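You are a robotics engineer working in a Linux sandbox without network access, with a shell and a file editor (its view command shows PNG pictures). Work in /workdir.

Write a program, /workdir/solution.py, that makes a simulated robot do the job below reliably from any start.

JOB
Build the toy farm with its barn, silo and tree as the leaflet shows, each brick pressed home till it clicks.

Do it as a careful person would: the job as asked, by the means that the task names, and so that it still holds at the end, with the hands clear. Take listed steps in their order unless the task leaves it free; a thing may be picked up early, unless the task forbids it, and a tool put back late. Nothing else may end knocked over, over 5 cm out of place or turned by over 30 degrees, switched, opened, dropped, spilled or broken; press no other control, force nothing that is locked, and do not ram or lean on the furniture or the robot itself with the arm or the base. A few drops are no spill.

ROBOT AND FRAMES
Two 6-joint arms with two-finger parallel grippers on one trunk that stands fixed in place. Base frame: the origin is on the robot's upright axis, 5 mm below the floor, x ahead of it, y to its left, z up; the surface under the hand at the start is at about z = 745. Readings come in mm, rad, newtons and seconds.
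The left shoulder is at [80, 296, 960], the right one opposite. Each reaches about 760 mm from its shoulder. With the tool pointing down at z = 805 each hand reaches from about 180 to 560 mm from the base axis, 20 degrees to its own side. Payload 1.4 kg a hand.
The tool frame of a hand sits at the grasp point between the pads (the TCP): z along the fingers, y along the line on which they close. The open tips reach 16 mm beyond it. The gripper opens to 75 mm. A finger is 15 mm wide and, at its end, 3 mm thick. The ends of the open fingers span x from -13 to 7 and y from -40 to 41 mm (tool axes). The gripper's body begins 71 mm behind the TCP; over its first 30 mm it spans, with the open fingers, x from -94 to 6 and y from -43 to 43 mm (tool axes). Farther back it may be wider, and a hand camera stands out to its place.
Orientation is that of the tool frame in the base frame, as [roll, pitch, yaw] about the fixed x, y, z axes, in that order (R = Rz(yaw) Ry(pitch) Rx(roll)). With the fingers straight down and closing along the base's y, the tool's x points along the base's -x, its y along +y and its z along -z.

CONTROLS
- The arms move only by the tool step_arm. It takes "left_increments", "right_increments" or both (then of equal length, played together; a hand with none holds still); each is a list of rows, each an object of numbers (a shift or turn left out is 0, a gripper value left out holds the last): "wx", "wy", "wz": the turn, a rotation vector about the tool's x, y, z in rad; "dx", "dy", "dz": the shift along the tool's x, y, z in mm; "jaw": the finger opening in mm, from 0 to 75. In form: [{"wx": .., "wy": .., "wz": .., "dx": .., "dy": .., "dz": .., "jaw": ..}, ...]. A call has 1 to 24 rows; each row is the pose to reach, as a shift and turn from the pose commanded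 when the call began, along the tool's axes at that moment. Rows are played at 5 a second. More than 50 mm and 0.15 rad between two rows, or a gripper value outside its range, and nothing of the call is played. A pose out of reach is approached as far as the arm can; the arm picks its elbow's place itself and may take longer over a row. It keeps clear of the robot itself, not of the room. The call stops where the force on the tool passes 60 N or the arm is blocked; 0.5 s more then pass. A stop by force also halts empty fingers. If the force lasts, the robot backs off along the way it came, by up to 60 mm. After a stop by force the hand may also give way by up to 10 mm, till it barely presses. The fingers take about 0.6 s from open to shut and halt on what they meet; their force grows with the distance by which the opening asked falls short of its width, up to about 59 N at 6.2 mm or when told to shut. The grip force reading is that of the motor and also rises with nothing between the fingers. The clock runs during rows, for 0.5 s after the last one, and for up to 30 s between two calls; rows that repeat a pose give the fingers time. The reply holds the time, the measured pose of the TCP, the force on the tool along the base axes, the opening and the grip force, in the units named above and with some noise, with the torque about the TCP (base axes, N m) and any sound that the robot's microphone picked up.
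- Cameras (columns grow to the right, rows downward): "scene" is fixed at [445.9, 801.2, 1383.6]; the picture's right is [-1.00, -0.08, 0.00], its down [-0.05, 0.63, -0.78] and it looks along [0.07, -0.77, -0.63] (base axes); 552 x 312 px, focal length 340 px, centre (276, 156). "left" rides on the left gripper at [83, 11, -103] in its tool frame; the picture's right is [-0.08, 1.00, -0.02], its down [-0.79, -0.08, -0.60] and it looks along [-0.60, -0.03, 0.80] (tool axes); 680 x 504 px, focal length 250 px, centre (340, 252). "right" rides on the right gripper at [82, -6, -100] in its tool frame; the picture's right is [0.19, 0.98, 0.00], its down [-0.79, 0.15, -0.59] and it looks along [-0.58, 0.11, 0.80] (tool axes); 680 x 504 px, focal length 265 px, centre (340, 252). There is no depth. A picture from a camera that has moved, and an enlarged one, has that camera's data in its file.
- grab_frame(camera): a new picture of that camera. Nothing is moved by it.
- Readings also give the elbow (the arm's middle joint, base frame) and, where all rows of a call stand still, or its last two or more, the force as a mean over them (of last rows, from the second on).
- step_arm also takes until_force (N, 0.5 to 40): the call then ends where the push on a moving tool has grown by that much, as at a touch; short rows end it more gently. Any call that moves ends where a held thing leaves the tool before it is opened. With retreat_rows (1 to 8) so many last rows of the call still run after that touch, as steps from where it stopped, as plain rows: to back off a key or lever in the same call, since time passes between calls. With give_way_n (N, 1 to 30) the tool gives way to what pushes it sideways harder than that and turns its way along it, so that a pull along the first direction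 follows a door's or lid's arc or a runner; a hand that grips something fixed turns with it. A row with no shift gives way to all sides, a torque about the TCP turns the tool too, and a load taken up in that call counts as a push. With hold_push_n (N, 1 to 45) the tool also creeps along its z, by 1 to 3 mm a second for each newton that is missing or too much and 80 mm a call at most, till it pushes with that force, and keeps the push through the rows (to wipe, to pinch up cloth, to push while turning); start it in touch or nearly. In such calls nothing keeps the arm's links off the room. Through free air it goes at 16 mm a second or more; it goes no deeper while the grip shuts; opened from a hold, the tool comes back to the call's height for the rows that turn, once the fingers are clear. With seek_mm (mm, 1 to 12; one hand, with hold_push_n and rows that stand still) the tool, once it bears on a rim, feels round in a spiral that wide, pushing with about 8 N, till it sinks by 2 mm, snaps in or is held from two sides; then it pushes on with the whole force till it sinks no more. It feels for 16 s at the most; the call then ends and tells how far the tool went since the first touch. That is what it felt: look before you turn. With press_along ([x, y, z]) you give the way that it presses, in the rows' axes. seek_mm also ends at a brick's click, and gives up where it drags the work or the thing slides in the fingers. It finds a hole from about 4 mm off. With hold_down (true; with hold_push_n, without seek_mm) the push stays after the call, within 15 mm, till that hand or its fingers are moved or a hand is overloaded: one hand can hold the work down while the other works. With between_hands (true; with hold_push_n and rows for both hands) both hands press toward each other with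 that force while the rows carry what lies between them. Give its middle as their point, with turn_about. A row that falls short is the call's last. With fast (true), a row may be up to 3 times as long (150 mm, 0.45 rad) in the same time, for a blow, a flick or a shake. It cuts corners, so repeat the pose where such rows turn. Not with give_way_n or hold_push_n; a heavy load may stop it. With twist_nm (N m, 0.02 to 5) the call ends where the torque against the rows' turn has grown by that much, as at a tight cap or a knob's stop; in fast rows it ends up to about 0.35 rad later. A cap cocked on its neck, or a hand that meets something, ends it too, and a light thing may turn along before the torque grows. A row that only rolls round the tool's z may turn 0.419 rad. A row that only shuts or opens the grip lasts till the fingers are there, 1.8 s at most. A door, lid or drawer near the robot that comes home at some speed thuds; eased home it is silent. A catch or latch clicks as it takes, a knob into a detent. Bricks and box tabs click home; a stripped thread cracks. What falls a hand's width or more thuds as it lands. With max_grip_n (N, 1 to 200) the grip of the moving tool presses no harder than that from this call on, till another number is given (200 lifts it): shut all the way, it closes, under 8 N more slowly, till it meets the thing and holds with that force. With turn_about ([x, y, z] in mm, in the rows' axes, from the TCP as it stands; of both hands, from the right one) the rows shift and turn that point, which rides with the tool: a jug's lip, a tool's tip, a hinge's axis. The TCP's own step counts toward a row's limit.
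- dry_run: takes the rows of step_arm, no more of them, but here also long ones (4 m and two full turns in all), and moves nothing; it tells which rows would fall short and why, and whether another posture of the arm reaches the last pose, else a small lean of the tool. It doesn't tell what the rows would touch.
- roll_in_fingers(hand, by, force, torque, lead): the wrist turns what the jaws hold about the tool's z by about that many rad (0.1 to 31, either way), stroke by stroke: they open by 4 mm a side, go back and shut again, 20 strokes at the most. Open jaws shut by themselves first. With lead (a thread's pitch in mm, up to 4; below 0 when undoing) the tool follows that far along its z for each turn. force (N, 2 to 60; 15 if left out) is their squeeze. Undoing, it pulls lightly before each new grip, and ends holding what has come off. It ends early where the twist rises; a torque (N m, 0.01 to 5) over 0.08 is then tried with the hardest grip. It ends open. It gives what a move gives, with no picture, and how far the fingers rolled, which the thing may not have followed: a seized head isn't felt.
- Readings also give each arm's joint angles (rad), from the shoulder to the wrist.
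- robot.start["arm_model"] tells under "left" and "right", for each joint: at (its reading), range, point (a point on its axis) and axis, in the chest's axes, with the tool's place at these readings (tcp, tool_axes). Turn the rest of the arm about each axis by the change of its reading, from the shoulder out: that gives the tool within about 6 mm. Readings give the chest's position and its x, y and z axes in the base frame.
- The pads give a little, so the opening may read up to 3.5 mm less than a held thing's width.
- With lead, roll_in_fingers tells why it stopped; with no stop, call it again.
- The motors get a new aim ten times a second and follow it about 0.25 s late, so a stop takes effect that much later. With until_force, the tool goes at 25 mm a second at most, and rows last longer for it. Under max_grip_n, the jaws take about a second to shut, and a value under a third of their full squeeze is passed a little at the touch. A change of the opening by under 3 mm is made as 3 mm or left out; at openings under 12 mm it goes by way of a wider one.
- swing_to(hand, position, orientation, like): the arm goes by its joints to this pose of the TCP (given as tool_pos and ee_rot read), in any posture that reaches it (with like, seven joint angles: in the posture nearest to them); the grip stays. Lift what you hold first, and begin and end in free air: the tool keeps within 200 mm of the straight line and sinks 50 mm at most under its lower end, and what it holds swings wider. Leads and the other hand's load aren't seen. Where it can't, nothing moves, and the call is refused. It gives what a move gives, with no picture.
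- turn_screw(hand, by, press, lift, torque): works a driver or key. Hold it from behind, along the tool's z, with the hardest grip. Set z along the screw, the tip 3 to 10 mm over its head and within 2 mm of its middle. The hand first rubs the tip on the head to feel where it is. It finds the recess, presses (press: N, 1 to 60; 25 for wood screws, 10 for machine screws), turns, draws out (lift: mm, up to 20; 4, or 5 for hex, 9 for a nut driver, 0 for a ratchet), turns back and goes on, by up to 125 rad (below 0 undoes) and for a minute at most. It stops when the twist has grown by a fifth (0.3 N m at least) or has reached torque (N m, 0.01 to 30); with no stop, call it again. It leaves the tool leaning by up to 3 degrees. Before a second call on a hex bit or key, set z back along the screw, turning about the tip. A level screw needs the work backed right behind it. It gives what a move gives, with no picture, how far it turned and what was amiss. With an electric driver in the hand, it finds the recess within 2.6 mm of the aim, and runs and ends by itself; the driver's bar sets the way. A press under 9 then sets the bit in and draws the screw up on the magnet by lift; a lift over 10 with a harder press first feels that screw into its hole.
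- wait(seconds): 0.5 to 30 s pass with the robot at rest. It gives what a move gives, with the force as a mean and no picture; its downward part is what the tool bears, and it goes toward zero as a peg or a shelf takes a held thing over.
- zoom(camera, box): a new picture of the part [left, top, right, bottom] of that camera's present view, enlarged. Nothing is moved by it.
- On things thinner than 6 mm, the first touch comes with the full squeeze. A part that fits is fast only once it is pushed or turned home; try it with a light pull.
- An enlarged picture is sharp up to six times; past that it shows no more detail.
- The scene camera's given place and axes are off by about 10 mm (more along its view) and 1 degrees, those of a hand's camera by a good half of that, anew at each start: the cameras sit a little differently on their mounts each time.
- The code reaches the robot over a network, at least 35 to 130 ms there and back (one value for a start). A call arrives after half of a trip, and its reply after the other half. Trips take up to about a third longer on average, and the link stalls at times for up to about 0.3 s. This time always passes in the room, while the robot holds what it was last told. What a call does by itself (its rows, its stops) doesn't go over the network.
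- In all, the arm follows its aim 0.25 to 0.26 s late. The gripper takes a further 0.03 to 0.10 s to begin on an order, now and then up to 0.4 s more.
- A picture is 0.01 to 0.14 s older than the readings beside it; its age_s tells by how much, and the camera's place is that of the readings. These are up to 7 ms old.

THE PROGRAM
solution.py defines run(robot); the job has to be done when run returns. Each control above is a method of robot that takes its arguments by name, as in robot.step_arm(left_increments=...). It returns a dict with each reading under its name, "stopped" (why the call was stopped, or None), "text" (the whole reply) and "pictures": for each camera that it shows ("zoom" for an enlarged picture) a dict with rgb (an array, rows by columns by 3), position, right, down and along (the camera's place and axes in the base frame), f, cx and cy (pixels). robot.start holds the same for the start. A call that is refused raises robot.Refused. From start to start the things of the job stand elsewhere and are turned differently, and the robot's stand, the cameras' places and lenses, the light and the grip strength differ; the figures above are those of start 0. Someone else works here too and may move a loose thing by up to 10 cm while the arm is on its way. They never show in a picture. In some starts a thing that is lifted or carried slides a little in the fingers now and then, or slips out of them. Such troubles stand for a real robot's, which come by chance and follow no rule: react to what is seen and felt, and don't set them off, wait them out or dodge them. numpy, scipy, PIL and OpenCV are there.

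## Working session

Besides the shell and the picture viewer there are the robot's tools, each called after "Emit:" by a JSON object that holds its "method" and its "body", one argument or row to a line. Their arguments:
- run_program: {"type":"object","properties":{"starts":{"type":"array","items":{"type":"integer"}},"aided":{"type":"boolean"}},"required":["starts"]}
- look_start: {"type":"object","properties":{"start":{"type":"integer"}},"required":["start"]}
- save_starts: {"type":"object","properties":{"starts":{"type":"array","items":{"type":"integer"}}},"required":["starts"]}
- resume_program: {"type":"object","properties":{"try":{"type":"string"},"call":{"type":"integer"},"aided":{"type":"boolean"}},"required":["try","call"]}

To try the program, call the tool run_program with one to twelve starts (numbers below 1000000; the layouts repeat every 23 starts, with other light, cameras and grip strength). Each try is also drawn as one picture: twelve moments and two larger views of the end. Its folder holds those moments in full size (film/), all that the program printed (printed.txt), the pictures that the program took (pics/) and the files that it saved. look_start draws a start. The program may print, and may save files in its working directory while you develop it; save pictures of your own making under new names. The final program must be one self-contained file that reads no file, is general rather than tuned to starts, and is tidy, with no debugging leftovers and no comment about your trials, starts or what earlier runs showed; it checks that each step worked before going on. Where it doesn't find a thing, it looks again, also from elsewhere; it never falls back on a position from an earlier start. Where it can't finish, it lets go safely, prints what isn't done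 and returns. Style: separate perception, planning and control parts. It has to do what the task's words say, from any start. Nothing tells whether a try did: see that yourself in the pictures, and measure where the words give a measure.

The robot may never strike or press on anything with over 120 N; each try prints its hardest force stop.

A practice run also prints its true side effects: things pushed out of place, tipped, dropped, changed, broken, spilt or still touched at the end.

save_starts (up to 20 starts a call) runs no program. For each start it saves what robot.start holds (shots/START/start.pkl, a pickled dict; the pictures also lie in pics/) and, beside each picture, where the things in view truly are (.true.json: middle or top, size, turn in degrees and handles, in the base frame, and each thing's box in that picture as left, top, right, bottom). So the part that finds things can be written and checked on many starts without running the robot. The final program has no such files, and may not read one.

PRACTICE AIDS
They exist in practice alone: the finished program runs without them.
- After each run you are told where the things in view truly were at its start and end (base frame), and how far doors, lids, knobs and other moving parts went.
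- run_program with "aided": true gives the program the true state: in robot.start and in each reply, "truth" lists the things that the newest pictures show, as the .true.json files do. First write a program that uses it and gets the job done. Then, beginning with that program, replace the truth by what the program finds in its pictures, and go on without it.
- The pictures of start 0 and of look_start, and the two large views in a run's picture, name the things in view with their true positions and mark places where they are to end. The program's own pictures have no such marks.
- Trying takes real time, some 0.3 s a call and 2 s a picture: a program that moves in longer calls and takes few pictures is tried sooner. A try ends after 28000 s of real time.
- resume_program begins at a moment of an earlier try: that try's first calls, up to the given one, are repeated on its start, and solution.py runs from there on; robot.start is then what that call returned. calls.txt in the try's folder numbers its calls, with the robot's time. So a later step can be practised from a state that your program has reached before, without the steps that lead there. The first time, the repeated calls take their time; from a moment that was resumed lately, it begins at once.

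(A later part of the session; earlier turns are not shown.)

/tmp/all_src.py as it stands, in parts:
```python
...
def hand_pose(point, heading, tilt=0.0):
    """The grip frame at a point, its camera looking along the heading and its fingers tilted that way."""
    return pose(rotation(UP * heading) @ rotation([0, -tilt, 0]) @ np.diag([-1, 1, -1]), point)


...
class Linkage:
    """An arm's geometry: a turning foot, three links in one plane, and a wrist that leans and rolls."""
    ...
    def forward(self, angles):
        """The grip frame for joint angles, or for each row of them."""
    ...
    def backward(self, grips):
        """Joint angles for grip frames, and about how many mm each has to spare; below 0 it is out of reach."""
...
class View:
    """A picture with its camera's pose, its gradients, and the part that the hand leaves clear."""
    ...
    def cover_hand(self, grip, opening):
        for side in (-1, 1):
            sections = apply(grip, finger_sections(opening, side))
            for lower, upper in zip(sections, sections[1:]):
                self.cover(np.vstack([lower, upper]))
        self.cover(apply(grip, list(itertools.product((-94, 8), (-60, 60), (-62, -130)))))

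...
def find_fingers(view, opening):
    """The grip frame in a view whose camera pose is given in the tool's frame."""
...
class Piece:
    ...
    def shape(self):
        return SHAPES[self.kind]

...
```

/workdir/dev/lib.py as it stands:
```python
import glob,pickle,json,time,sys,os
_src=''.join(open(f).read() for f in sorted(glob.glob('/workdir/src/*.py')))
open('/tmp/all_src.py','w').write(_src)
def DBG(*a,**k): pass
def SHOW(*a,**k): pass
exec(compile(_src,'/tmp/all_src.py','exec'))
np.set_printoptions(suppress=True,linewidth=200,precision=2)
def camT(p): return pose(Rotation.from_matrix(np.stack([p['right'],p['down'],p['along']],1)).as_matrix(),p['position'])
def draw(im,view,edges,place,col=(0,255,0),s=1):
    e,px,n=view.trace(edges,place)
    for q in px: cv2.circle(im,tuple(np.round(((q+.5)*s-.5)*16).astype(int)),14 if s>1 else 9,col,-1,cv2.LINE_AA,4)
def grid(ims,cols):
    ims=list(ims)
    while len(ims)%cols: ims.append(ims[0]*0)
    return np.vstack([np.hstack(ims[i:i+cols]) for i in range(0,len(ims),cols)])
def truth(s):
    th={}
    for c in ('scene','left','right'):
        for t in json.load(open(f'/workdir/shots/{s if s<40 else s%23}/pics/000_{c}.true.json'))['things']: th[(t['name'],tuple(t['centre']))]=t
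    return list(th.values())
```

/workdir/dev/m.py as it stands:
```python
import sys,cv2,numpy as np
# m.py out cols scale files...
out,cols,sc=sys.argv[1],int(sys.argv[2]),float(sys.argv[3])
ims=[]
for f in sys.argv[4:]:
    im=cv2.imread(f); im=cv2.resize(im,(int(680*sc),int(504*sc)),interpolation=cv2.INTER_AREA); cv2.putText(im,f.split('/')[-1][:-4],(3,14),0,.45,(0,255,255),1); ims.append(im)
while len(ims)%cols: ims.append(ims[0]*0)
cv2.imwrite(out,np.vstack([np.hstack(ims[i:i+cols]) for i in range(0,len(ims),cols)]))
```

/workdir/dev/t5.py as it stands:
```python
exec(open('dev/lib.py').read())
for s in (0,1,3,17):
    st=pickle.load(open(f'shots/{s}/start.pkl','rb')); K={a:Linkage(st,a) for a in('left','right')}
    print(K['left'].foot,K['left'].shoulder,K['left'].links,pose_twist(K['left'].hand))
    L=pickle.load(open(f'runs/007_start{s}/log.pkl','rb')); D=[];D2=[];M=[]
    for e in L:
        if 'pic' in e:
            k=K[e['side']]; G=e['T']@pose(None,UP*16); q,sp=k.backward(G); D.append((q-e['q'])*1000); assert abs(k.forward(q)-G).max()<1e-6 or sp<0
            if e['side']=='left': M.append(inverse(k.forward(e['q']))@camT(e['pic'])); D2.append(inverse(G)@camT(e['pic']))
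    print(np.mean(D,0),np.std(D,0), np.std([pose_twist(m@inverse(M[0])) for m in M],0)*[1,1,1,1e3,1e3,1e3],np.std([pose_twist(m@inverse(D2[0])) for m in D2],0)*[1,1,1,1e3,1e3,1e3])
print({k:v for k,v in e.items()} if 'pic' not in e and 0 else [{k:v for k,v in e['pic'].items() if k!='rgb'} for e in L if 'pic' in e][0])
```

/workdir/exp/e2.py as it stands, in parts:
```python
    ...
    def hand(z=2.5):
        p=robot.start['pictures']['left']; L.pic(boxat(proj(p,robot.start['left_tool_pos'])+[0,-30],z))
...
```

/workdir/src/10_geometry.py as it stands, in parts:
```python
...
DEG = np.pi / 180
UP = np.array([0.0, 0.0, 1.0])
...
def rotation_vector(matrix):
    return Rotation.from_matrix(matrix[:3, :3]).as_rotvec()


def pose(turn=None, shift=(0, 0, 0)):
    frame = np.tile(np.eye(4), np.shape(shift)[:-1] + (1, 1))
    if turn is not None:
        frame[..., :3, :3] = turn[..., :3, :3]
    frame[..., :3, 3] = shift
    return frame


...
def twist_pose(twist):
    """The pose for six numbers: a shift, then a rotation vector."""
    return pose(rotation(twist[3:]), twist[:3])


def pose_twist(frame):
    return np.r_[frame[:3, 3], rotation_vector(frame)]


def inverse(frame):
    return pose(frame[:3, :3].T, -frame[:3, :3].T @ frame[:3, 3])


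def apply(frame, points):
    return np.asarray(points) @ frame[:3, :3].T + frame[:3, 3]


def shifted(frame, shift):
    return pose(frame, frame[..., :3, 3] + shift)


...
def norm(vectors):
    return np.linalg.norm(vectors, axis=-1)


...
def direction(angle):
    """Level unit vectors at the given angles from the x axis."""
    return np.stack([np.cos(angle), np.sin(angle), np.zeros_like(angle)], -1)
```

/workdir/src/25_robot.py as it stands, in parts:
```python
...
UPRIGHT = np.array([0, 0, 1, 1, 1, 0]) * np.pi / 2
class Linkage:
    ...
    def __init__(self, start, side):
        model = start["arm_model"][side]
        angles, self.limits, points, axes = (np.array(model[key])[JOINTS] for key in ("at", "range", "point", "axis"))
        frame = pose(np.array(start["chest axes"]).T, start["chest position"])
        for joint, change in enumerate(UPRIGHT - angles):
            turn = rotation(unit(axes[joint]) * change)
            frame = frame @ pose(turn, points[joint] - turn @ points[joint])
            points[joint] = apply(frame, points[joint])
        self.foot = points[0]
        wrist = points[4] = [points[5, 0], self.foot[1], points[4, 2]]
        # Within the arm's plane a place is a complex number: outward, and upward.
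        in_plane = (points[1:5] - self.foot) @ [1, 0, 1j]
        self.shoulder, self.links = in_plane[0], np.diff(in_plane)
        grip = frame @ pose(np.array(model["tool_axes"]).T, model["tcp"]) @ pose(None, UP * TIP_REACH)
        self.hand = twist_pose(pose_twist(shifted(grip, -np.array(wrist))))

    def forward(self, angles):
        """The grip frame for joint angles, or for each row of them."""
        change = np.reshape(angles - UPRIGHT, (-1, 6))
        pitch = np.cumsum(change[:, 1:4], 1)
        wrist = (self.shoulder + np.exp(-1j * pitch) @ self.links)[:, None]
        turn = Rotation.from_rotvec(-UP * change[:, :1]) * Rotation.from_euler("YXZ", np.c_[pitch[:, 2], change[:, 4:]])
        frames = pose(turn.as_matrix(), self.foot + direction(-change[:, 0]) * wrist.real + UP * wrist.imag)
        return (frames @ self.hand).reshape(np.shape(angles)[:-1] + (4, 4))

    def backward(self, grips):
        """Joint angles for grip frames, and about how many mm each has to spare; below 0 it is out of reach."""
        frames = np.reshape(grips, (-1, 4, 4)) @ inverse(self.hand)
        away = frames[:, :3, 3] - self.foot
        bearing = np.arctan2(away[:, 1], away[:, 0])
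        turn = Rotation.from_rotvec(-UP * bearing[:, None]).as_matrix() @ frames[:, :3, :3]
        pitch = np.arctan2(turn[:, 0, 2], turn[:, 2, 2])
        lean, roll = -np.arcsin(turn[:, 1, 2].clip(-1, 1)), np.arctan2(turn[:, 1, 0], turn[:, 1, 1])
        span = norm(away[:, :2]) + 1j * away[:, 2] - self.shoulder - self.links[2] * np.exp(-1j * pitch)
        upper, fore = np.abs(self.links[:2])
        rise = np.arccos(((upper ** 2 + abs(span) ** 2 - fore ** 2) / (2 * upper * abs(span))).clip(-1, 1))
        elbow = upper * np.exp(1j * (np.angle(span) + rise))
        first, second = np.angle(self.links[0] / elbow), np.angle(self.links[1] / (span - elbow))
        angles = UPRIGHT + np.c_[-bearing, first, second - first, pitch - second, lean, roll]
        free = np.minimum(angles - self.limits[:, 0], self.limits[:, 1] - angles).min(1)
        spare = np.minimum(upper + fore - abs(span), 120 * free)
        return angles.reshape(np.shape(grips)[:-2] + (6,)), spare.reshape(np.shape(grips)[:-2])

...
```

```bash
cd /workdir && python - <<'EOF'
s=open('src/25_robot.py').read()
s=s.replace('''            points[joint] = apply(frame, points[joint])
''','''            points[joint], axes[joint] = apply(frame, points[joint]), frame[:3, :3] @ axes[joint]
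        self.senses = np.sign(axes.sum(1))
''')
s=s.replace("np.reshape(angles - UPRIGHT, (-1, 6))","np.reshape(angles - UPRIGHT, (-1, 6)) * self.senses")
s=s.replace("from_rotvec(-UP * change[:, :1])","from_rotvec(UP * change[:, :1])").replace("direction(-change[:, 0])","direction(change[:, 0])")
s=s.replace("UPRIGHT + np.c_[-bearing, first, second - first, pitch - second, lean, roll]","UPRIGHT + self.senses * np.c_[bearing, first, second - first, pitch - second, lean, roll]")
open('src/25_robot.py','w').write(s)
EOF
python dev/t5.py | head -8; python -c "
import pickle
st=pickle.load(open('/workdir/shots/0/start.pkl','rb'))
for k,v in st['arm_model']['right'].items(): print(k,v)
print({k:v for k,v in st['pictures']['left'].items() if k!='rgb'})"
```

```text
[ 59.97 300.01 919.2 ] (19.984242406271818+40.89999999999998j) [ -0.04+264.02j 245.03 +60.03j  -0.01 -74.03j] [ -43.99    0.01 -182.29   -0.      3.14    0.  ]
[-0.11  0.56  0.09 -0.23 -0.32 -0.31] [0.72 0.92 1.19 0.98 1.19 1.17] [0.32 0.28 0.42 0.45 1.47 1.07] [0.1  0.08 0.19 0.76 0.13 0.09]
[ 59.9 300.  918.9] (19.98819461741435+40.89999999999998j) [ -0.03+264.03j 245.05 +59.96j   0.01 -73.99j] [ -44.03   -0.02 -182.23   -0.      3.14   -0.  ]
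[-0.14  0.69 -0.87  0.89  0.31 -0.27] [0.72 0.74 1.2  0.92 1.12 0.81] [0.14 0.06 0.11 0.69 0.47 0.73] [0.16 0.13 0.03 0.77 0.44 0.18]
[ 59.9 300.1 919. ] (20.04118201588058+40.89999999999998j) [ -0.04+264.03j 244.98 +59.93j   0.01 -74.j  ] [ -43.98   -0.   -182.22    0.     -3.14    0.  ]
[-0.    0.15 -0.59  0.35  0.05 -0.17] [0.94 0.85 1.16 1.23 0.79 0.69] [0.15 0.13 0.19 0.5  0.74 0.23] [0.03 0.29 0.21 0.33 0.41 0.29]
[ 59.83 299.99 919.1 ] (19.988118519431033+40.89999999999998j) [ -0.01+264.04j 245.05 +59.93j   0.01 -74.j  ] [ -44.      0.01 -182.34   -0.     -3.14   -0.  ]
[-0.81  1.09 -1.66  0.95 -0.52 -0.39] [0.55 0.96 0.75 1.02 1.01 0.95] [0.47 0.27 0.27 0.78 1.86 0.66] [0.43 0.23 0.22 0.64 1.4  0.32]
at [-0.3646, 0.11519, 0.0, 1.79717, 1.22871, 1.58598, -0.35727]
range [[-2.58309, 3.01942], [-1.53589, 2.05949], [0.0, 0.0], [0.03491, 3.05433], [-1.53589, 1.53589], [0.03491, 3.10669], [-2.05949, 2.05949]]
point [[60.0, -300.0, -40.9], [78.7, -307.1, 0.0], [78.7, -307.1, 0.0], [107.0, -317.9, 262.3], [341.5, -407.4, 236.8], [378.4, -421.5, 162.8], [341.3, -407.9, 127.5]]
axis [[0.0, 0.0, 1.0], [0.3566, 0.9343, 0.0], [0.0, 0.0, 0.0], [0.3566, 0.9343, 0.0], [0.3566, 0.9343, 0.0], [-0.9343, 0.3566, -0.0006], [-0.0048, -0.0144, -0.9999]]
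slides [False, False, False, False, False, False, False]
tcp [296.7, -409.5, -3.3]
tool_axes [[-1.0, 0.0073, 0.0047], [0.0072, 0.9999, -0.0144], [-0.0048, -0.0144, -0.9999]]
{'position': array([ 226.7,  254.2, 1063.9]), 'right': array([0.0894, 0.9959, 0.0133]), 'down': array([ 0.7874, -0.0788,  0.6114]), 'along': array([ 0.61  , -0.0442, -0.7912]), 'f': 250.1, 'cx': 340.0, 'cy': 252.0, 'age_s': 0.033}
```

```bash
cd /workdir && cat > src/40_calibration.py <<'EOF'
class Calibration:
    def __init__(self, linkage):
        self.linkage = linkage
    def grip(self, angles, slack=0):
        return self.linkage.forward(angles)
    def angles(self, grips):
        return self.linkage.backward(grips)


EOF
cat > src/50_control.py <<'EOF'
# ======================================================================================
# Control
# ======================================================================================

JOINT_STIFFNESS = np.array([80e3, 80e3, 80e3, 10e3, 10e3, 10e3])
JOINT_FRICTION = np.array([4.5, 17, 6.5, 6.5, 6, 7]) / 1000
READING_NOISE = np.array([0.15] * 3 + [1.5e-3] * 3 + [0.7e-3] * 6)
TO_TOOL = pose(None, -UP * TIP_REACH)
ROW_SHIFT, ROW_TURN, CALL_ROWS = 48.0, 0.145, 24
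FULLY_OPEN = 75.0


class Setback(Exception):
    """A step did not work, but may be tried again."""


class Arm:
    """One arm with its hand and camera.

    The joints are springs with friction, so each is sent past its goal by the friction that
    the readings have shown, and by the bend that a wanted force needs.
    """

    def __init__(self, robot, side):
        self.robot, self.side = robot, side
        self.linkage = Linkage(robot.start, side)
        self.calibration = Calibration(self.linkage)
        self.friction, self.droop, self.slack = JOINT_FRICTION.copy(), np.zeros(6), np.zeros(6)
        self.angles, self.heard = None, ""
        self._read(robot.start)
        self.lens = robot.start["pictures"][side]
        camera = pose(np.stack([self.lens[axis] for axis in ("right", "down", "along")], 1), self.lens["position"])
        self.mount = twist_pose(pose_twist(inverse(self.linkage.forward(self.angles)) @ camera))
        self.relax()

    @property
    def grip(self):
        return self.calibration.grip(self.angles, self.slack)

    def _read(self, reply):
        def reading(name):
            return np.array(reply[f"{self.side}_{name}"], float)

        coarse = reading("joint angles")[JOINTS]
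        grip = pose(Rotation.from_euler("xyz", reading("ee_rot")).as_matrix(), reading("tool_pos")) @ inverse(TO_TOOL)
        levers = np.vstack([self.linkage.levers(coarse), np.eye(6)]) / READING_NOISE[:, None]
        missed = np.r_[pose_gap(self.linkage.forward(coarse), grip), np.zeros(6)] / READING_NOISE
        angles = coarse + np.linalg.lstsq(levers, missed, rcond=None)[0]
        if self.angles is not None:
            self.slack = (self.slack + (angles - self.angles) / 0.002).clip(-1, 1)
        self.angles, self.opening, self.force = angles, float(reading("opening")), reading("ft_force")
        self.heard += reply["text"].lower()

    def relax(self):
        """Makes the pose in which the arm stands its commanded pose."""
        self.aim = self.angles + self.droop
        tool = self.linkage.forward(self.aim) @ TO_TOOL
        self._read(self.robot.swing_to(hand=self.side, position=tool[:3, 3].tolist(),
                                       orientation=Rotation.from_matrix(tool[:3, :3]).as_euler("xyz").tolist()))

    def _play(self, aims, jaw=None):
        """Sends the joints through a list of commanded angles."""
        path = [self.aim]
        for aim in aims:
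            gap = pose_gap(*self.linkage.forward(np.array([path[-1], aim])))
            count = int(max(norm(gap[:3]) / ROW_SHIFT, norm(gap[3:]) / ROW_TURN)) + 1
            path += list(np.linspace(path[-1], aim, count + 1)[1:])
        for first in range(0, len(path) - 1, CALL_ROWS):
            part = np.array(path[first:first + CALL_ROWS + 1])
            origin, *tools = self.linkage.forward(part) @ TO_TOOL
            rows = [dict(zip(("dx", "dy", "dz", "wx", "wy", "wz"), pose_twist(inverse(origin) @ tool).tolist()))
                    for tool in tools]
            if jaw is not None:
                rows[0]["jaw"] = float(jaw)
            reply = self.robot.step_arm(**{f"{self.side}_increments": rows})
            self._read(reply)
            self.aim = part[-1]
            if reply["stopped"]:
                self.relax()
                raise Setback(f"the {self.side} arm was stopped: {reply['stopped']}")

    def follow(self, path, jaw=None):
        """Moves through joint angles in free air, and learns from how the joints come to rest."""
        steps = np.diff(np.vstack([self.angles, path]), axis=0)
        senses = (steps / 0.002).clip(-1, 1)
        before = self.angles
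        self._play(path + self.droop + self.friction * senses, jaw)
        sense = senses[-1]
        telling = (np.abs(sense) == 1) & ((self.angles - before) * sense > 0.002)
        surprise = telling * (self.aim - self.angles - self.droop - self.friction * sense).clip(-0.008, 0.008)
        self.droop = self.droop + 0.25 * surprise
        self.friction = (self.friction + 0.12 * surprise * sense).clip(0.5 * JOINT_FRICTION, 2 * JOINT_FRICTION)

    def take_picture(self, target=None, zoom=1.0):
        """A view from the hand's camera, enlarged around a point."""
        camera = self.grip @ self.mount
        if target is None:
            reply = self.robot.grab_frame(camera=self.side)
        else:
            x, y, depth = apply(inverse(camera), target)
            size = np.array(self.lens["rgb"].shape[1::-1])
            half = size / zoom / 2
            middle = (np.array([x, y]) / depth * self.lens["f"] + [self.lens["cx"], self.lens["cy"]]).clip(half, size - half)
            reply = self.robot.zoom(camera=self.side, box=np.r_[middle - half, middle + half].tolist())
        view = View(*reply["pictures"].values(), camera)
        DBG('pic', side=self.side, pic=list(reply["pictures"].values())[0], q=self.angles, slack=self.slack, camera=camera, grip=self.grip, opening=self.opening, truth=reply.get('truth'))  #DBG
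        return view

    def look(self, target=None, zoom=1.0):
        view = self.take_picture(target, zoom)
        view.cover_hand(self.grip, self.opening)
        return view

    def find_mount(self):
        """Works out from the sight of the open fingers where the camera really sits on the hand."""
        self._play([self.aim], FULLY_OPEN)
        view = self.take_picture(self.grip[:3, 3], 2.2)
        view.camera = inverse(TO_TOOL) @ self.mount
        fit = find_fingers(view, self.opening)
        if fit.outline > 0.55:
            self.mount = inverse(fit.place) @ view.camera
        DBG('mount', side=self.side, fit=fit.outline, place=fit.place, mount=self.mount)  #DBG
        return fit.outline > 0.55


EOF
python - <<'EOF'
s=open('/workdir/src/10_geometry.py').read()
s=s.replace('''def inverse(frame):''','''def pose_gap(frame, goal):
    """The shift and the rotation vector, in base axes, that take a frame to a goal."""
    return np.r_[goal[:3, 3] - frame[:3, 3], rotation_vector(goal[:3, :3] @ frame[:3, :3].T)]


def inverse(frame):''')
open('/workdir/src/10_geometry.py','w').write(s)
EOF
cat > dev/tail.py <<'EOF'


# ---- development wrapper ----
import pickle as _pickle, traceback as _tb, time as _time
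_LOG = []
_STATE = dict(call=0, clock=0.0)
_TRACE = open('trace.txt', 'w')
np.set_printoptions(suppress=True, linewidth=220, precision=1)
def DBG(tag, **data):
    if 'pic' in data:
        data['pic'] = {k: v for k, v in data['pic'].items() if k != 'rgb'}
    _LOG.append(dict(tag=tag, call=_STATE['call'], clock=_STATE['clock'], **data))
def SHOW(*a):
    a = [round(float(x), 2) if isinstance(x, (float, np.floating)) else x for x in a]
    print(f"[{_STATE['call']} {_STATE['clock']:.0f}s]", *a, file=_TRACE, flush=True)
def TW(T):
    t = pose_twist(T) if np.ndim(T) == 2 else np.array(T)
    return np.r_[t[:3], t[3:] / DEG]
class _Proxy:
    def __init__(s, r): s._r = r; s.start = r.start; s.Refused = r.Refused
    def __getattr__(s, name):
        def call(**kw):
            r = getattr(s._r, name)(**kw)
            _STATE['call'] += 1; _STATE['clock'] = r.get('clock', _STATE['clock'])
            if r.get('truth'): _STATE['truth'] = r['truth']
            extra = [l for l in r['text'].split('\n') if not l.startswith(('left_', 'right_', 'clock', 'chest', 'left joints', 'right joints'))]
            if extra and not r.get('pictures'): SHOW('  TEXT', name, extra)
            return r
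        return call
_run = run
def run(robot):
    t = _time.time()
    try: _run(_Proxy(robot))
    finally:
        SHOW('real', _time.time() - t, 'cpu', _time.process_time())
        _pickle.dump(_LOG, open('log.pkl', 'wb'))
EOF
cat > dev/build.py <<'EOF'
"""build.py [final | exp/file.py]: concatenates src/ into solution.py"""
import glob,sys
src=''.join(open(f).read() for f in sorted(glob.glob('/workdir/src/*.py')))
if sys.argv[1:]==['final']:
    src=''.join(l for l in src.splitlines(True) if not l.rstrip().endswith('#DBG')).rstrip()+'\n'
else:
    for f in sys.argv[1:]: src+=open(f).read()
    src+=open('/workdir/dev/tail.py').read()
compile(src,'solution.py','exec'); open('/workdir/solution.py','w').write(src); print(len(src.splitlines()),'lines')
EOF
cat > exp/e6.py <<'EOF'
def run(robot):
    b=[t for t in robot.start['truth'] if 'base' in t['name']][0]; P=np.array(b['centre']); zt=P[2]-5
    DBG('start',start={k:v for k,v in robot.start.items() if k!='pictures'})
    rng=np.random.default_rng(1)
    arms=[Arm(robot,s) for s in('left','right')]
    def go(A,G):
        q,sp=A.linkage.backward(G); n=int(max(np.abs(q-A.angles).max()/.12,norm(G[:3,3]-A.grip[:3,3])/40))+2
        s=np.linspace(0,1,n+1)[1:]; s=1-(1-s)**1.3
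        A.follow(A.angles+s[:,None]*(q-A.angles)); SHOW(A.side,'err',TW(pose_gap(A.grip,G)),A.friction*1000,A.droop*1000)
    for A,s in zip(arms,(1,-1)): go(A,hand_pose([220,s*450,zt+200],s*.7))
    for A,s in zip(arms,(1,-1)):
        for x,t,z in((280,3,185),(420,5,185),(530,27,225)):
            go(A,hand_pose([x,s*280,zt+z],0,t*DEG))
            if x==420: A.find_mount()
            for side in(-1,1): A.look(apply(A.grip@A.mount,[side*100,-100,100]),1.84)
        h=np.arctan2(P[1]-s*300,P[0]-60); n=0
        for i in range(3000):
            hd=h+rng.uniform(-1.6,1.6); t=rng.uniform(-10,35)*DEG; z=rng.uniform(70,170)
            G=hand_pose(P+UP*z+direction(hd)*(60-(z+100)*np.tan(t+rng.uniform(5,30)*DEG))+direction(hd+np.pi/2)*rng.uniform(-80,80),hd,t)
            if A.linkage.backward(G)[1]>8 and G[0,3]<500:
                go(A,G); A.look(P,1.5); n+=1
                if n==12: break
        for i in range(8):
            G2=shifted(G,rng.normal(size=3)*2.5)
            for j in range(2):
                A.follow([A.linkage.backward(G2)[0]]); SHOW('fine',TW(pose_gap(A.grip,G2)))
            A.look(P,1.5)
        go(A,hand_pose([220,s*450,zt+200],s*.7))
EOF
python dev/build.py exp/e6.py
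```

```text
923 lines
```

Emit:
{"method": "run_program", "body": {
  "starts": [2,12,14],
  "aided": true
}}

```text
start 2: the program crashed; ended at 53 s after 64 calls; force stops 0; side effects: none; picture: runs/010_start2/film.png
truly, at the start (base frame, mm): beige base plate middle [400.0, -65.0, 736.0], turned -93.0 degrees; red two-by-three brick middle [366.0, 349.0, 742.0], turned -18.0 degrees; red two-by-three brick middle [532.0, -119.0, 742.0], turned 120.0 degrees; yellow two-by-two brick middle [304.0, -387.0, 742.0], turned 93.0 degrees; red two-by-three brick middle [464.0, 166.0, 742.0], turned -11.0 degrees; red two-by-three brick middle [306.0, -312.0, 742.0], turned -19.0 degrees; white three-by-six building plate middle [280.0, -79.0, 736.0], turned -97.0 degrees; red two-by-three brick middle [500.0, -320.0, 742.0], turned -66.0 degrees; grey two-by-three sloped brick middle [451.0, 62.0, 742.0], turned -126.0 degrees; grey two-by-three sloped brick middle [402.0, -201.0, 742.0], turned -109.0 degrees; grey two-by-three sloped brick middle [708.0, 336.0, 742.0], turned 45.0 degrees; grey two-by-three sloped brick middle [506.0, 333.0, 742.0], turned 57.0 degrees; white two-by-three building tile middle [677.0, 400.0, 733.0], turned 119.0 degrees; blue round brick middle [575.0, 14.0, 742.0], turned 26.0 degrees; white round brick middle [386.0, 147.0, 742.0], turned -12.0 degrees; blue round brick middle [305.0, -181.0, 742.0], turned -33.0 degrees
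truly, at the end (base frame, mm): beige base plate middle [400.0, -65.0, 736.0], turned -93.0 degrees; red two-by-three brick middle [366.0, 349.0, 742.0], turned -18.0 degrees; red two-by-three brick middle [532.0, -119.0, 742.0], turned 120.0 degrees; yellow two-by-two brick middle [304.0, -387.0, 742.0], turned 93.0 degrees; red two-by-three brick middle [464.0, 166.0, 742.0], turned -11.0 degrees; red two-by-three brick middle [306.0, -312.0, 742.0], turned -19.0 degrees; white three-by-six building plate middle [280.0, -79.0, 736.0], turned -97.0 degrees; red two-by-three brick middle [500.0, -320.0, 742.0], turned -66.0 degrees; grey two-by-three sloped brick middle [451.0, 62.0, 742.0], turned -126.0 degrees; grey two-by-three sloped brick middle [402.0, -201.0, 742.0], turned -109.0 degrees; grey two-by-three sloped brick middle [708.0, 336.0, 742.0], turned 45.0 degrees; grey two-by-three sloped brick middle [506.0, 333.0, 742.0], turned 57.0 degrees; blue round brick middle [575.0, 14.0, 742.0], turned 26.0 degrees; white round brick middle [386.0, 147.0, 742.0], turned -12.0 degrees; blue round brick middle [305.0, -181.0, 742.0], turned -33.0 degrees; white round brick middle [508.0, 118.0, 742.0], turned -26.0 degrees
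Traceback (most recent call last):
  File "solution.py", line 920, in run
    try: _run(_Proxy(robot))
         ~~~~^^^^^^^^^^^^^^^
  File "solution.py", line 887, in run
    go(A,hand_pose([220,s*450,zt+200],s*.7))
    ~~^^^^^^^^^^^^^^^^^^^^^^^^^^^^^^^^^^^^^^
  File "solution.py", line 868, in go
    A.follow(A.angles+s[:,None]*(q-A.angles)); SHOW(A.side,'err',TW(pose_gap(A.grip,G)),A.friction*1000,A.droop*1000)
    ~~~~~~~~^^^^^^^^^^^^^^^^^^^^^^^^^^^^^^^^^
  File "solution.py", line 821, in follow
    self._play(path + self.droop + self.friction * senses, jaw)
    ~~~~~~~~~~^^^^^^^^^^^^^^^^^^^^^^^^^^^^^^^^^^^^^^^^^^^^^^^^^
  File "solution.py", line 809, in _play
    reply = self.robot.step_arm(**{f"{self.side}_increments": rows})
  File "solution.py", line 910, in call
    r = getattr(s._r, name)(**kw)
Refused: row 1 steps farther than a row can; nothing moved

start 12: the program crashed; ended at 23 s after 24 calls; force stops 0; side effects: none; picture: runs/010_start12/film.png
truly, at the start (base frame, mm): beige base plate middle [391.0, -2.0, 741.0], turned 18.0 degrees; red two-by-three brick middle [531.0, -186.0, 747.0], turned 60.0 degrees; red two-by-three brick middle [559.0, 120.0, 747.0], turned -118.0 degrees; yellow two-by-two brick middle [581.0, -13.0, 747.0], turned -26.0 degrees; red two-by-three brick middle [364.0, 144.0, 747.0], turned -77.0 degrees; red two-by-three brick middle [256.0, 425.0, 747.0], turned -63.0 degrees; white three-by-six building plate middle [412.0, 374.0, 741.0], turned -86.0 degrees; red two-by-three brick middle [604.0, 477.0, 747.0], turned -25.0 degrees; grey two-by-three sloped brick middle [437.0, -332.0, 747.0], turned 96.0 degrees; grey two-by-three sloped brick middle [302.0, 528.0, 747.0], turned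 107.0 degrees; grey two-by-three sloped brick middle [581.0, -133.0, 747.0], turned 61.0 degrees; grey two-by-three sloped brick middle [430.0, -241.0, 747.0], turned 45.0 degrees; white two-by-three building tile middle [557.0, 279.0, 739.0], turned 35.0 degrees; blue round brick middle [418.0, 498.0, 747.0], turned 176.0 degrees; white round brick middle [575.0, 181.0, 747.0], turned -38.0 degrees; blue round brick middle [505.0, 31.0, 747.0], turned 23.0 degrees
truly, at the end (base frame, mm): beige base plate middle [391.0, -2.0, 741.0], turned 18.0 degrees; red two-by-three brick middle [531.0, -186.0, 747.0], turned 60.0 degrees; red two-by-three brick middle [559.0, 120.0, 747.0], turned -118.0 degrees; yellow two-by-two brick middle [581.0, -13.0, 747.0], turned -26.0 degrees; red two-by-three brick middle [364.0, 144.0, 747.0], turned -77.0 degrees; red two-by-three brick middle [256.0, 425.0, 747.0], turned -63.0 degrees; white three-by-six building plate middle [412.0, 374.0, 741.0], turned -86.0 degrees; red two-by-three brick middle [604.0, 477.0, 747.0], turned -25.0 degrees; grey two-by-three sloped brick middle [437.0, -332.0, 747.0], turned 96.0 degrees; grey two-by-three sloped brick middle [302.0, 528.0, 747.0], turned 107.0 degrees; grey two-by-three sloped brick middle [581.0, -133.0, 747.0], turned 61.0 degrees; grey two-by-three sloped brick middle [430.0, -241.0, 747.0], turned 45.0 degrees; white two-by-three building tile middle [557.0, 279.0, 739.0], turned 35.0 degrees; blue round brick middle [418.0, 498.0, 747.0], turned 176.0 degrees; white round brick middle [575.0, 181.0, 747.0], turned -38.0 degrees; blue round brick middle [505.0, 31.0, 747.0], turned 23.0 degrees
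Traceback (most recent call last):
  File "solution.py", line 920, in run
    try: _run(_Proxy(robot))
         ~~~~^^^^^^^^^^^^^^^
  File "solution.py", line 880, in run
    go(A,G); A.look(P,1.5); n+=1
    ~~^^^^^
  File "solution.py", line 868, in go
    A.follow(A.angles+s[:,None]*(q-A.angles)); SHOW(A.side,'err',TW(pose_gap(A.grip,G)),A.friction*1000,A.droop*1000)
    ~~~~~~~~^^^^^^^^^^^^^^^^^^^^^^^^^^^^^^^^^
  File "solution.py", line 821, in follow
    self._play(path + self.droop + self.friction * senses, jaw)
    ~~~~~~~~~~^^^^^^^^^^^^^^^^^^^^^^^^^^^^^^^^^^^^^^^^^^^^^^^^^
  File "solution.py", line 809, in _play
    reply = self.robot.step_arm(**{f"{self.side}_increments": rows})
  File "solution.py", line 910, in call
    r = getattr(s._r, name)(**kw)
Refused: row 1 steps farther than a row can; nothing moved

start 14: the program crashed; ended at 51 s after 64 calls; force stops 0; side effects: none; picture: runs/010_start14/film.png
truly, at the start (base frame, mm): beige base plate middle [405.0, -33.0, 744.0], turned -159.0 degrees; red two-by-three brick middle [330.0, -448.0, 750.0], turned 153.0 degrees; red two-by-three brick middle [563.0, 26.0, 750.0], turned -34.0 degrees; yellow two-by-two brick middle [551.0, -497.0, 750.0], turned 141.0 degrees; red two-by-three brick middle [567.0, -37.0, 750.0], turned -43.0 degrees; red two-by-three brick middle [493.0, 269.0, 750.0], turned 106.0 degrees; white three-by-six building plate middle [376.0, 151.0, 744.0], turned -74.0 degrees; red two-by-three brick middle [511.0, -295.0, 750.0], turned 2.0 degrees; grey two-by-three sloped brick middle [442.0, -518.0, 750.0], turned 134.0 degrees; grey two-by-three sloped brick middle [701.0, 338.0, 750.0], turned 115.0 degrees; grey two-by-three sloped brick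 middle [471.0, -191.0, 750.0], turned -64.0 degrees; grey two-by-three sloped brick middle [568.0, 228.0, 750.0], turned 47.0 degrees; white two-by-three building tile middle [687.0, 213.0, 742.0], turned 136.0 degrees; blue round brick middle [509.0, -382.0, 750.0], turned 155.0 degrees; white round brick middle [615.0, 63.0, 750.0], turned -91.0 degrees; blue round brick middle [550.0, 120.0, 750.0], turned -154.0 degrees
truly, at the end (base frame, mm): beige base plate middle [405.0, -33.0, 744.0], turned -159.0 degrees; red two-by-three brick middle [330.0, -448.0, 750.0], turned 153.0 degrees; red two-by-three brick middle [563.0, 26.0, 750.0], turned -34.0 degrees; yellow two-by-two brick middle [551.0, -497.0, 750.0], turned 141.0 degrees; red two-by-three brick middle [567.0, -37.0, 750.0], turned -43.0 degrees; red two-by-three brick middle [493.0, 269.0, 750.0], turned 106.0 degrees; white three-by-six building plate middle [376.0, 151.0, 744.0], turned -74.0 degrees; red two-by-three brick middle [511.0, -295.0, 750.0], turned 2.0 degrees; grey two-by-three sloped brick middle [442.0, -518.0, 750.0], turned 134.0 degrees; grey two-by-three sloped brick middle [701.0, 338.0, 750.0], turned 115.0 degrees; grey two-by-three sloped brick middle [471.0, -191.0, 750.0], turned -64.0 degrees; grey two-by-three sloped brick middle [568.0, 228.0, 750.0], turned 47.0 degrees; white two-by-three building tile middle [687.0, 213.0, 742.0], turned 136.0 degrees; blue round brick middle [509.0, -382.0, 750.0], turned 155.0 degrees; white round brick middle [615.0, 63.0, 750.0], turned -91.0 degrees; blue round brick middle [550.0, 120.0, 750.0], turned -154.0 degrees
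Traceback (most recent call last):
  File "solution.py", line 920, in run
    try: _run(_Proxy(robot))
         ~~~~^^^^^^^^^^^^^^^
  File "solution.py", line 887, in run
    go(A,hand_pose([220,s*450,zt+200],s*.7))
    ~~^^^^^^^^^^^^^^^^^^^^^^^^^^^^^^^^^^^^^^
  File "solution.py", line 868, in go
    A.follow(A.angles+s[:,None]*(q-A.angles)); SHOW(A.side,'err',TW(pose_gap(A.grip,G)),A.friction*1000,A.droop*1000)
    ~~~~~~~~^^^^^^^^^^^^^^^^^^^^^^^^^^^^^^^^^
  File "solution.py", line 821, in follow
    self._play(path + self.droop + self.friction * senses, jaw)
    ~~~~~~~~~~^^^^^^^^^^^^^^^^^^^^^^^^^^^^^^^^^^^^^^^^^^^^^^^^^
  File "solution.py", line 809, in _play
    reply = self.robot.step_arm(**{f"{self.side}_increments": rows})
  File "solution.py", line 910, in call
    r = getattr(s._r, name)(**kw)
Refused: row 1 steps farther than a row can; nothing moved
```

```bash
cd /workdir && python - <<'EOF'
s=open('/workdir/src/50_control.py').read()
s=s.replace('''            gap = pose_gap(*self.linkage.forward(np.array([path[-1], aim])))
            count = int(max(norm(gap[:3]) / ROW_SHIFT, norm(gap[3:]) / ROW_TURN)) + 1
            path += list(np.linspace(path[-1], aim, count + 1)[1:])
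''','''            path += self._in_rows(path[-1], aim)
''')
s=s.replace('''    def _play(self''','''    def _in_rows(self, start, end):
        """The way between two sets of angles, in steps that each fit into a row."""
        for count in itertools.count(2):
            path = np.linspace(start, end, count)
            tools = self.linkage.forward(path) @ TO_TOOL
            gaps = np.array([pose_gap(*pair) for pair in zip(tools, tools[1:])])
            if norm(gaps[:, :3]).max() < ROW_SHIFT and norm(gaps[:, 3:]).max() < ROW_TURN:
                return list(path[1:])

    def _play(self''')
open('/workdir/src/50_control.py','w').write(s)
EOF
cut -c1-150 runs/010_start2/trace.txt | sed -n '8,40p'; grep fine runs/010_start14/trace.txt
```

```text
[18 19s] left err [-31.6   2.2 -15.3  -0.9  -0.5  -4.1] [ 4.6 14.5  7.8  7.7  7.7  8.2] [ 4.4 -5.3  4.4 -6.3  0.4  1.5]
[20 22s] left err [-38.4   1.8 -15.1  -0.3  -0.2  -3.7] [ 5.6 13.5  6.8  6.7  7.7  8.5] [ 6.4 -7.3  6.4 -8.3  0.6  2.2]
[22 24s] left err [-33.7   0.5 -16.   -0.1   0.   -3.4] [ 4.6 14.5  7.8  6.7  8.   9.1] [ 8.4 -9.3  8.4 -8.3  0.1  0.9]
[24 25s] left err [-30.   -0.7 -15.7  -0.4  -0.3  -3.1] [ 4.6 14.5  8.7  7.7  7.5 10.1] [  8.4  -9.3  10.4 -10.3  -0.8  -1.1]
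[26 28s] left err [-30.8   4.7 -18.6  -0.2   0.   -2.8] [ 5.6 15.4  9.7  8.7  7.6  9.1] [ 10.4 -11.3  12.4 -12.3  -0.7   0.9]
[28 30s] left err [-31.9  -2.2 -16.6  -0.1  -0.2  -3.1] [ 4.6 14.5  8.7  7.7  7.8 10. ] [ 12.4 -13.3  14.4 -14.3  -1.1  -1. ]
[30 33s] left err [-32.7   6.3 -18.1   0.4  -0.3  -3.2] [ 5.6 15.4  9.7  8.7  8.7 11. ] [ 14.4 -15.3  16.4 -16.3   0.9   1. ]
[32 36s]   TEXT step_arm ['left hand out of reach, approached as far as the arm can: row 15 (row 15: joint 4 at its end (1 is at the shoulder); short 
[32 36s] left err [  4.8  14.6  -8.1  -3.9   2.2 -23.4] [ 6.5 14.5  8.7  7.7  9.7 11.9] [ 12.4 -17.3  18.4 -18.3  -1.1  -1. ]
[34 38s]   TEXT step_arm ['left hand out of reach, approached as far as the arm can: row 2 (row 2: joint 4 at its end (1 is at the shoulder); short by
[34 38s] left err [  5.6  52.6 -72.5 -19.7   6.5 -44.2] [ 6.5 14.5  8.7  8.7  9.7 11.9] [ 12.4 -17.3  18.4 -20.3  -1.1  -1. ]
[36 39s]   TEXT step_arm ['left hand out of reach, approached as far as the arm can: row 1 (row 1: joint 4 at its end (1 is at the shoulder); short by
[36 39s] left err [-103.5   26.4   -2.5   -3.1   -0.6   63.3] [ 6.5 14.5  8.7  8.7 10.7 12.9] [ 12.4 -17.3  18.4 -20.3   0.9   1. ]
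[38 40s]   TEXT step_arm ['left hand out of reach, approached as far as the arm can: row 1 (row 1: joint 4 at its end (1 is at the shoulder); short by
[38 40s] left err [-104.3   63.   -69.9   -7.8   -0.1    6.4] [ 6.5 14.5  8.7  8.7 10.7 12.9] [ 12.4 -17.3  18.4 -20.3   0.9   1. ]
[40 40s] fine [-104.5   62.6  -71.3   -7.6    0.2    6.6]
[41 41s] fine [-103.9   63.5  -74.2   -7.5    0.3    6.7]
[43 42s] fine [-99.8  64.4 -62.1  -8.5  -1.1   7.1]
[44 43s] fine [-100.    65.9  -64.4   -8.    -0.5    7.4]
[46 44s] fine [-103.7   65.   -79.2   -6.8    1.1    7. ]
[47 45s] fine [-103.9   64.9  -78.7   -6.8    1.1    7.1]
[49 46s] fine [-102.1   65.3  -65.3   -8.    -0.4    7.3]
[50 46s] fine [-101.7   64.9  -64.6   -7.9   -0.5    7.3]
[52 47s] fine [-100.7   60.4  -67.9   -7.8   -0.3    7.4]
[53 48s] fine [-99.4  62.6 -68.6  -7.7  -0.1   7.6]
[55 49s] fine [-103.7   65.3  -78.9   -6.5    1.5    6.5]
[56 50s] fine [-101.4   65.8  -78.    -6.6    1.1    7.1]
[58 51s] fine [-99.4  65.4 -64.2  -7.6  -0.4   7.7]
[59 51s] fine [-99.3  65.6 -65.   -7.6  -0.4   7.7]
[61 52s] fine [-99.4  67.3 -69.3  -7.2  -0.1   7.9]
[62 53s] fine [-99.4  67.3 -69.1  -7.3  -0.1   7.9]
[63 53s] real 56.14 cpu 1.36
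[40 39s] fine [-130.9   46.6  -76.9   -4.    -0.3   29.6]
[41 40s] fine [-128.4   44.6  -74.3   -4.4   -0.9   29.8]
[43 41s] fine [-129.3   47.8  -74.8   -4.3   -0.9   30.1]
[44 42s] fine [-129.4   47.7  -74.7   -4.3   -0.9   30.1]
[46 42s] fine [-127.6   44.8  -73.9   -4.3   -1.    30.2]
[47 43s] fine [-127.3   46.5  -74.6   -4.2   -0.7   30.4]
[49 44s] fine [-128.    48.6  -76.7   -4.1   -0.3   30.5]
[50 45s] fine [-128.1   48.   -76.1   -4.1   -0.4   30.4]
[52 46s] fine [-124.9   44.1  -77.    -4.    -0.3   30.9]
[53 46s] fine [-124.4   44.6  -76.7   -4.1   -0.3   31. ]
[55 47s] fine [-126.3   55.   -87.8   -3.3    1.6   30.7]
[56 48s] fine [-126.5   55.1  -87.9   -3.3    1.6   30.7]
[58 49s] fine [-124.3   49.7  -73.2   -4.2   -0.6   30.7]
[59 50s] fine [-124.    49.9  -73.    -4.2   -0.7   30.8]
[61 50s] fine [-125.7   51.8  -78.    -3.9   -0.1   30.6]
[62 51s] fine [-125.6   51.3  -77.3   -4.    -0.2   30.7]
```

```bash
cd /workdir && for s in 2 12 14; do cut -c1-520 runs/010_start$s/trace.txt | sed -n '1,8p'; echo; done
```

```text
[3 4s] left err [-0.3 -2.5 -3.8 -0.9  0.4  0.1] [ 4.3 16.   7.5  6.9  6.   6.7] [ 0.3  2.   2.  -0.7  0.   0.7]
[4 6s] right err [-0.1 -0.7 -1.4  0.3  0.3 -0. ] [ 4.8 16.   6.1  6.4  6.   6.7] [-0.7  2.  -0.8  0.2  0.  -0.6]
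[5 8s] left err [ 0.1  0.5 -0.5  0.3  0.2 -0.1] [ 4.5 16.   7.2  6.7  6.   6.7] [ 0.7  2.   1.5 -0.4  0.   0.6]
[8 10s] left err [ 3.3  1.   4.9  0.2 -1.   0.1] [ 4.6 15.2  8.2  6.7  6.   6.6] [ 0.4  0.2 -0.5 -0.3  0.   0.7]
[13 13s] left err [ 1.5  0.5  2.2  0.  -0.7  0.1] [ 4.6 14.5  7.8  7.7  6.1  6.6] [ 0.4 -1.3  0.4 -2.3  0.2  0.7]
[16 17s]   TEXT step_arm ["left hand out of reach, approached as far as the arm can: row 14 (row 14: the arm would meet the robot's body; short by 21.0 mm and 0.035 rad)"]
[16 17s] left err [-27.3  11.6 -21.2   0.3   0.2  -3.6] [ 5.6 15.4  8.7  8.7  6.9  7.6] [ 2.4 -3.3  2.4 -4.3  1.9  2.7]
[18 19s] left err [-31.6   2.2 -15.3  -0.9  -0.5  -4.1] [ 4.6 14.5  7.8  7.7  7.7  8.2] [ 4.4 -5.3  4.4 -6.3  0.4  1.5]

[3 4s] left err [ 1.2 -1.3 -0.8 -0.6  0.1  0.2] [ 4.2 16.   6.   6.5  6.   6.2] [ 0.6  2.  -0.9  0.   0.   1.6]
[4 8s] right err [ 0.6  1.3 -1.4  0.9  0.1  0. ] [ 4.8 16.   6.2  6.1  6.   7.3] [-0.5  2.  -0.6  0.8  0.  -0.6]
[5 10s] left err [-1.2  1.8 -1.8  0.2  0.4 -0.2] [ 3.7 16.   6.6  6.6  6.   5.3] [-0.4  2.   0.1 -0.2  0.  -0.3]
[8 12s] left err [ 0.4  1.   3.2  0.1 -0.6  0.1] [ 3.9 15.1  6.5  6.5  6.   5.3] [-0.7  0.   0.3 -0.3  0.  -0.3]
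[13 14s] left err [ 0.9  0.7  1.8  0.1 -0.5  0.1] [ 3.9 14.4  5.9  7.4  6.3  5.3] [-0.7 -1.5  1.4 -2.2  0.5 -0.3]
[16 17s]   TEXT step_arm ["left hand out of reach, approached as far as the arm can: row 13 (row 13: the arm would meet the robot's body; short by 18.0 mm and 0.035 rad)"]
[16 17s] left err [-49.7  20.7 -49.2  -0.5  -0.4  -6.9] [ 4.8 15.3  6.9  8.4  7.2  6.2] [ 1.3 -3.5  3.4 -4.2  2.5  1.7]
[18 19s] left err [-55.    9.2 -42.7  -1.3  -0.8  -6.9] [ 3.9 14.4  5.9  8.4  8.2  7.2] [ 3.3 -5.5  5.4 -4.2  0.5 -0.3]

[3 4s] left err [-1.2 -2.5 -1.4 -0.7  0.2  0.1] [ 4.6 16.8  7.2  6.1  6.   7.1] [-0.2  0.4  1.4  0.9  0.   0.2]
[4 6s] right err [-1.5 -2.6  0.2  0.6  0.2  0.6] [ 5.5 16.   5.5  6.5  6.   7. ] [-2.  2. -2.  0.  0.  0.]
[5 8s] left err [-0.1  0.3 -2.2  0.2  0.3 -0.2] [ 4.8 16.   7.6  6.6  6.   7. ] [ 0.3  2.   2.3 -0.2  0.  -0. ]
[8 10s] left err [ 3.9  0.1  2.9  0.2 -0.8  0.1] [ 4.7 16.2  8.6  6.7  6.   6.6] [ 0.5  2.2  0.3 -0.1  0.   0.7]
[13 13s] left err [ 1.9  2.   5.3  0.1 -0.5  0.1] [ 4.7 16.   9.5  5.7  6.   6.6] [ 0.5  2.  -1.7  1.9  0.1  0.7]
[16 16s]   TEXT step_arm ["left hand out of reach, approached as far as the arm can: row 14 (row 14: the arm would meet the robot's body; short by 18.0 mm and 0.035 rad)"]
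[16 16s] left err [-26.3   6.5 -18.9   0.   -0.3  -3.1] [ 5.7 17.  10.5  6.7  7.   7.6] [ 2.5 -0.   0.3 -0.1  2.1  2.7]
[18 18s] left err [-25.8   1.4 -13.6  -1.   -0.7  -3.2] [ 4.7 16.   9.5  5.7  7.2  7.5] [ 4.5 -2.   2.3 -2.1  1.6  2.9]
```

```bash
cd /workdir && cat > dev/a5.py <<'EOF'
exec(open('dev/lib.py').read())
for s in (2,12,14):
    L=pickle.load(open(f'runs/010_start{s}/log.pkl','rb'))
    e=[e for e in L if e['tag']=='pic' and e['call']==17][0]; print(e['grip'][:3,3],e['camera'][:3,3],e['q'],e['grip'][:3,2])
EOF
python dev/a5.py; ls runs/010_start12/film; python dev/m.py view/a.png 2 1.0 runs/010_start12/film/08* runs/010_start2/film/04*
```

```text
[207.99  99.24 841.65] [117.17 195.56 889.6 ] [ 1.01 -0.34  2.68  0.24  1.73  0.24] [ 0.41 -0.36 -0.84]
[207.84 134.71 874.65] [ 91.27 220.58 929.83] [ 0.94 -0.54  2.63  0.52  1.76  0.3 ] [ 0.45 -0.29 -0.85]
[202.94 124.36 847.34] [109.79 219.59 896.06] [ 0.96 -0.47  2.72  0.34  1.72  0.25] [ 0.42 -0.34 -0.84]
00_0s.png
01_0s.png
02_8s.png
03_8s.png
04_8s.png
05_13s.png
06_13s.png
07_19s.png
08_19s.png
09_19s.png
10_23s.png
11_23s.png
```

View /workdir/view/a.png

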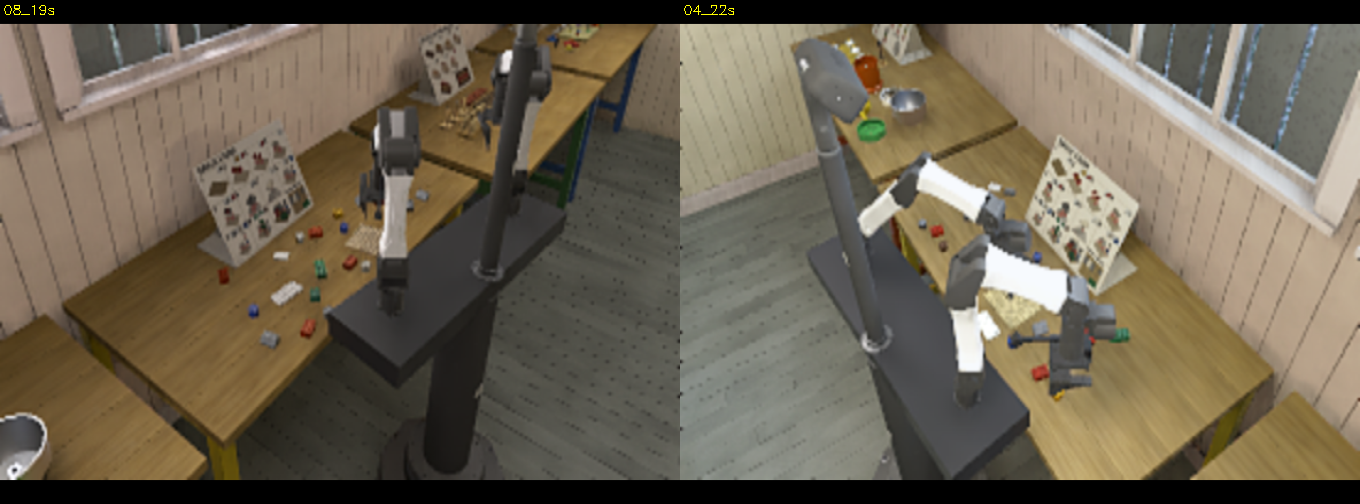

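```bash
cd /workdir && python - <<'EOF'
s=open('/workdir/src/50_control.py').read()
s=s.replace('''            if reply["stopped"]:
                self.relax()
                raise Setback(f"the {self.side} arm was stopped: {reply['stopped']}")
''','''            if reply["stopped"] or "out of reach" in reply["text"]:
                self.relax()
                raise Setback(f"the {self.side} arm did not get there: {reply['stopped'] or 'out of reach'}")
''')
open('/workdir/src/50_control.py','w').write(s)
s=open('/workdir/exp/e6.py').read()
s=s.replace("and G[0,3]<500:","and G[0,3]<500 and (G@A.mount)[0,3]>170:")
open('/workdir/exp/e6.py','w').write(s)
s=open('/workdir/dev/tail.py').read()
s=s.replace("    finally:\n","    except Exception:\n        SHOW(_tb.format_exc()); print('CRASH', _tb.format_exc()[-300:])\n    finally:\n")
open('/workdir/dev/tail.py','w').write(s)
EOF
python dev/build.py exp/e6.py
```

```text
932 lines
```

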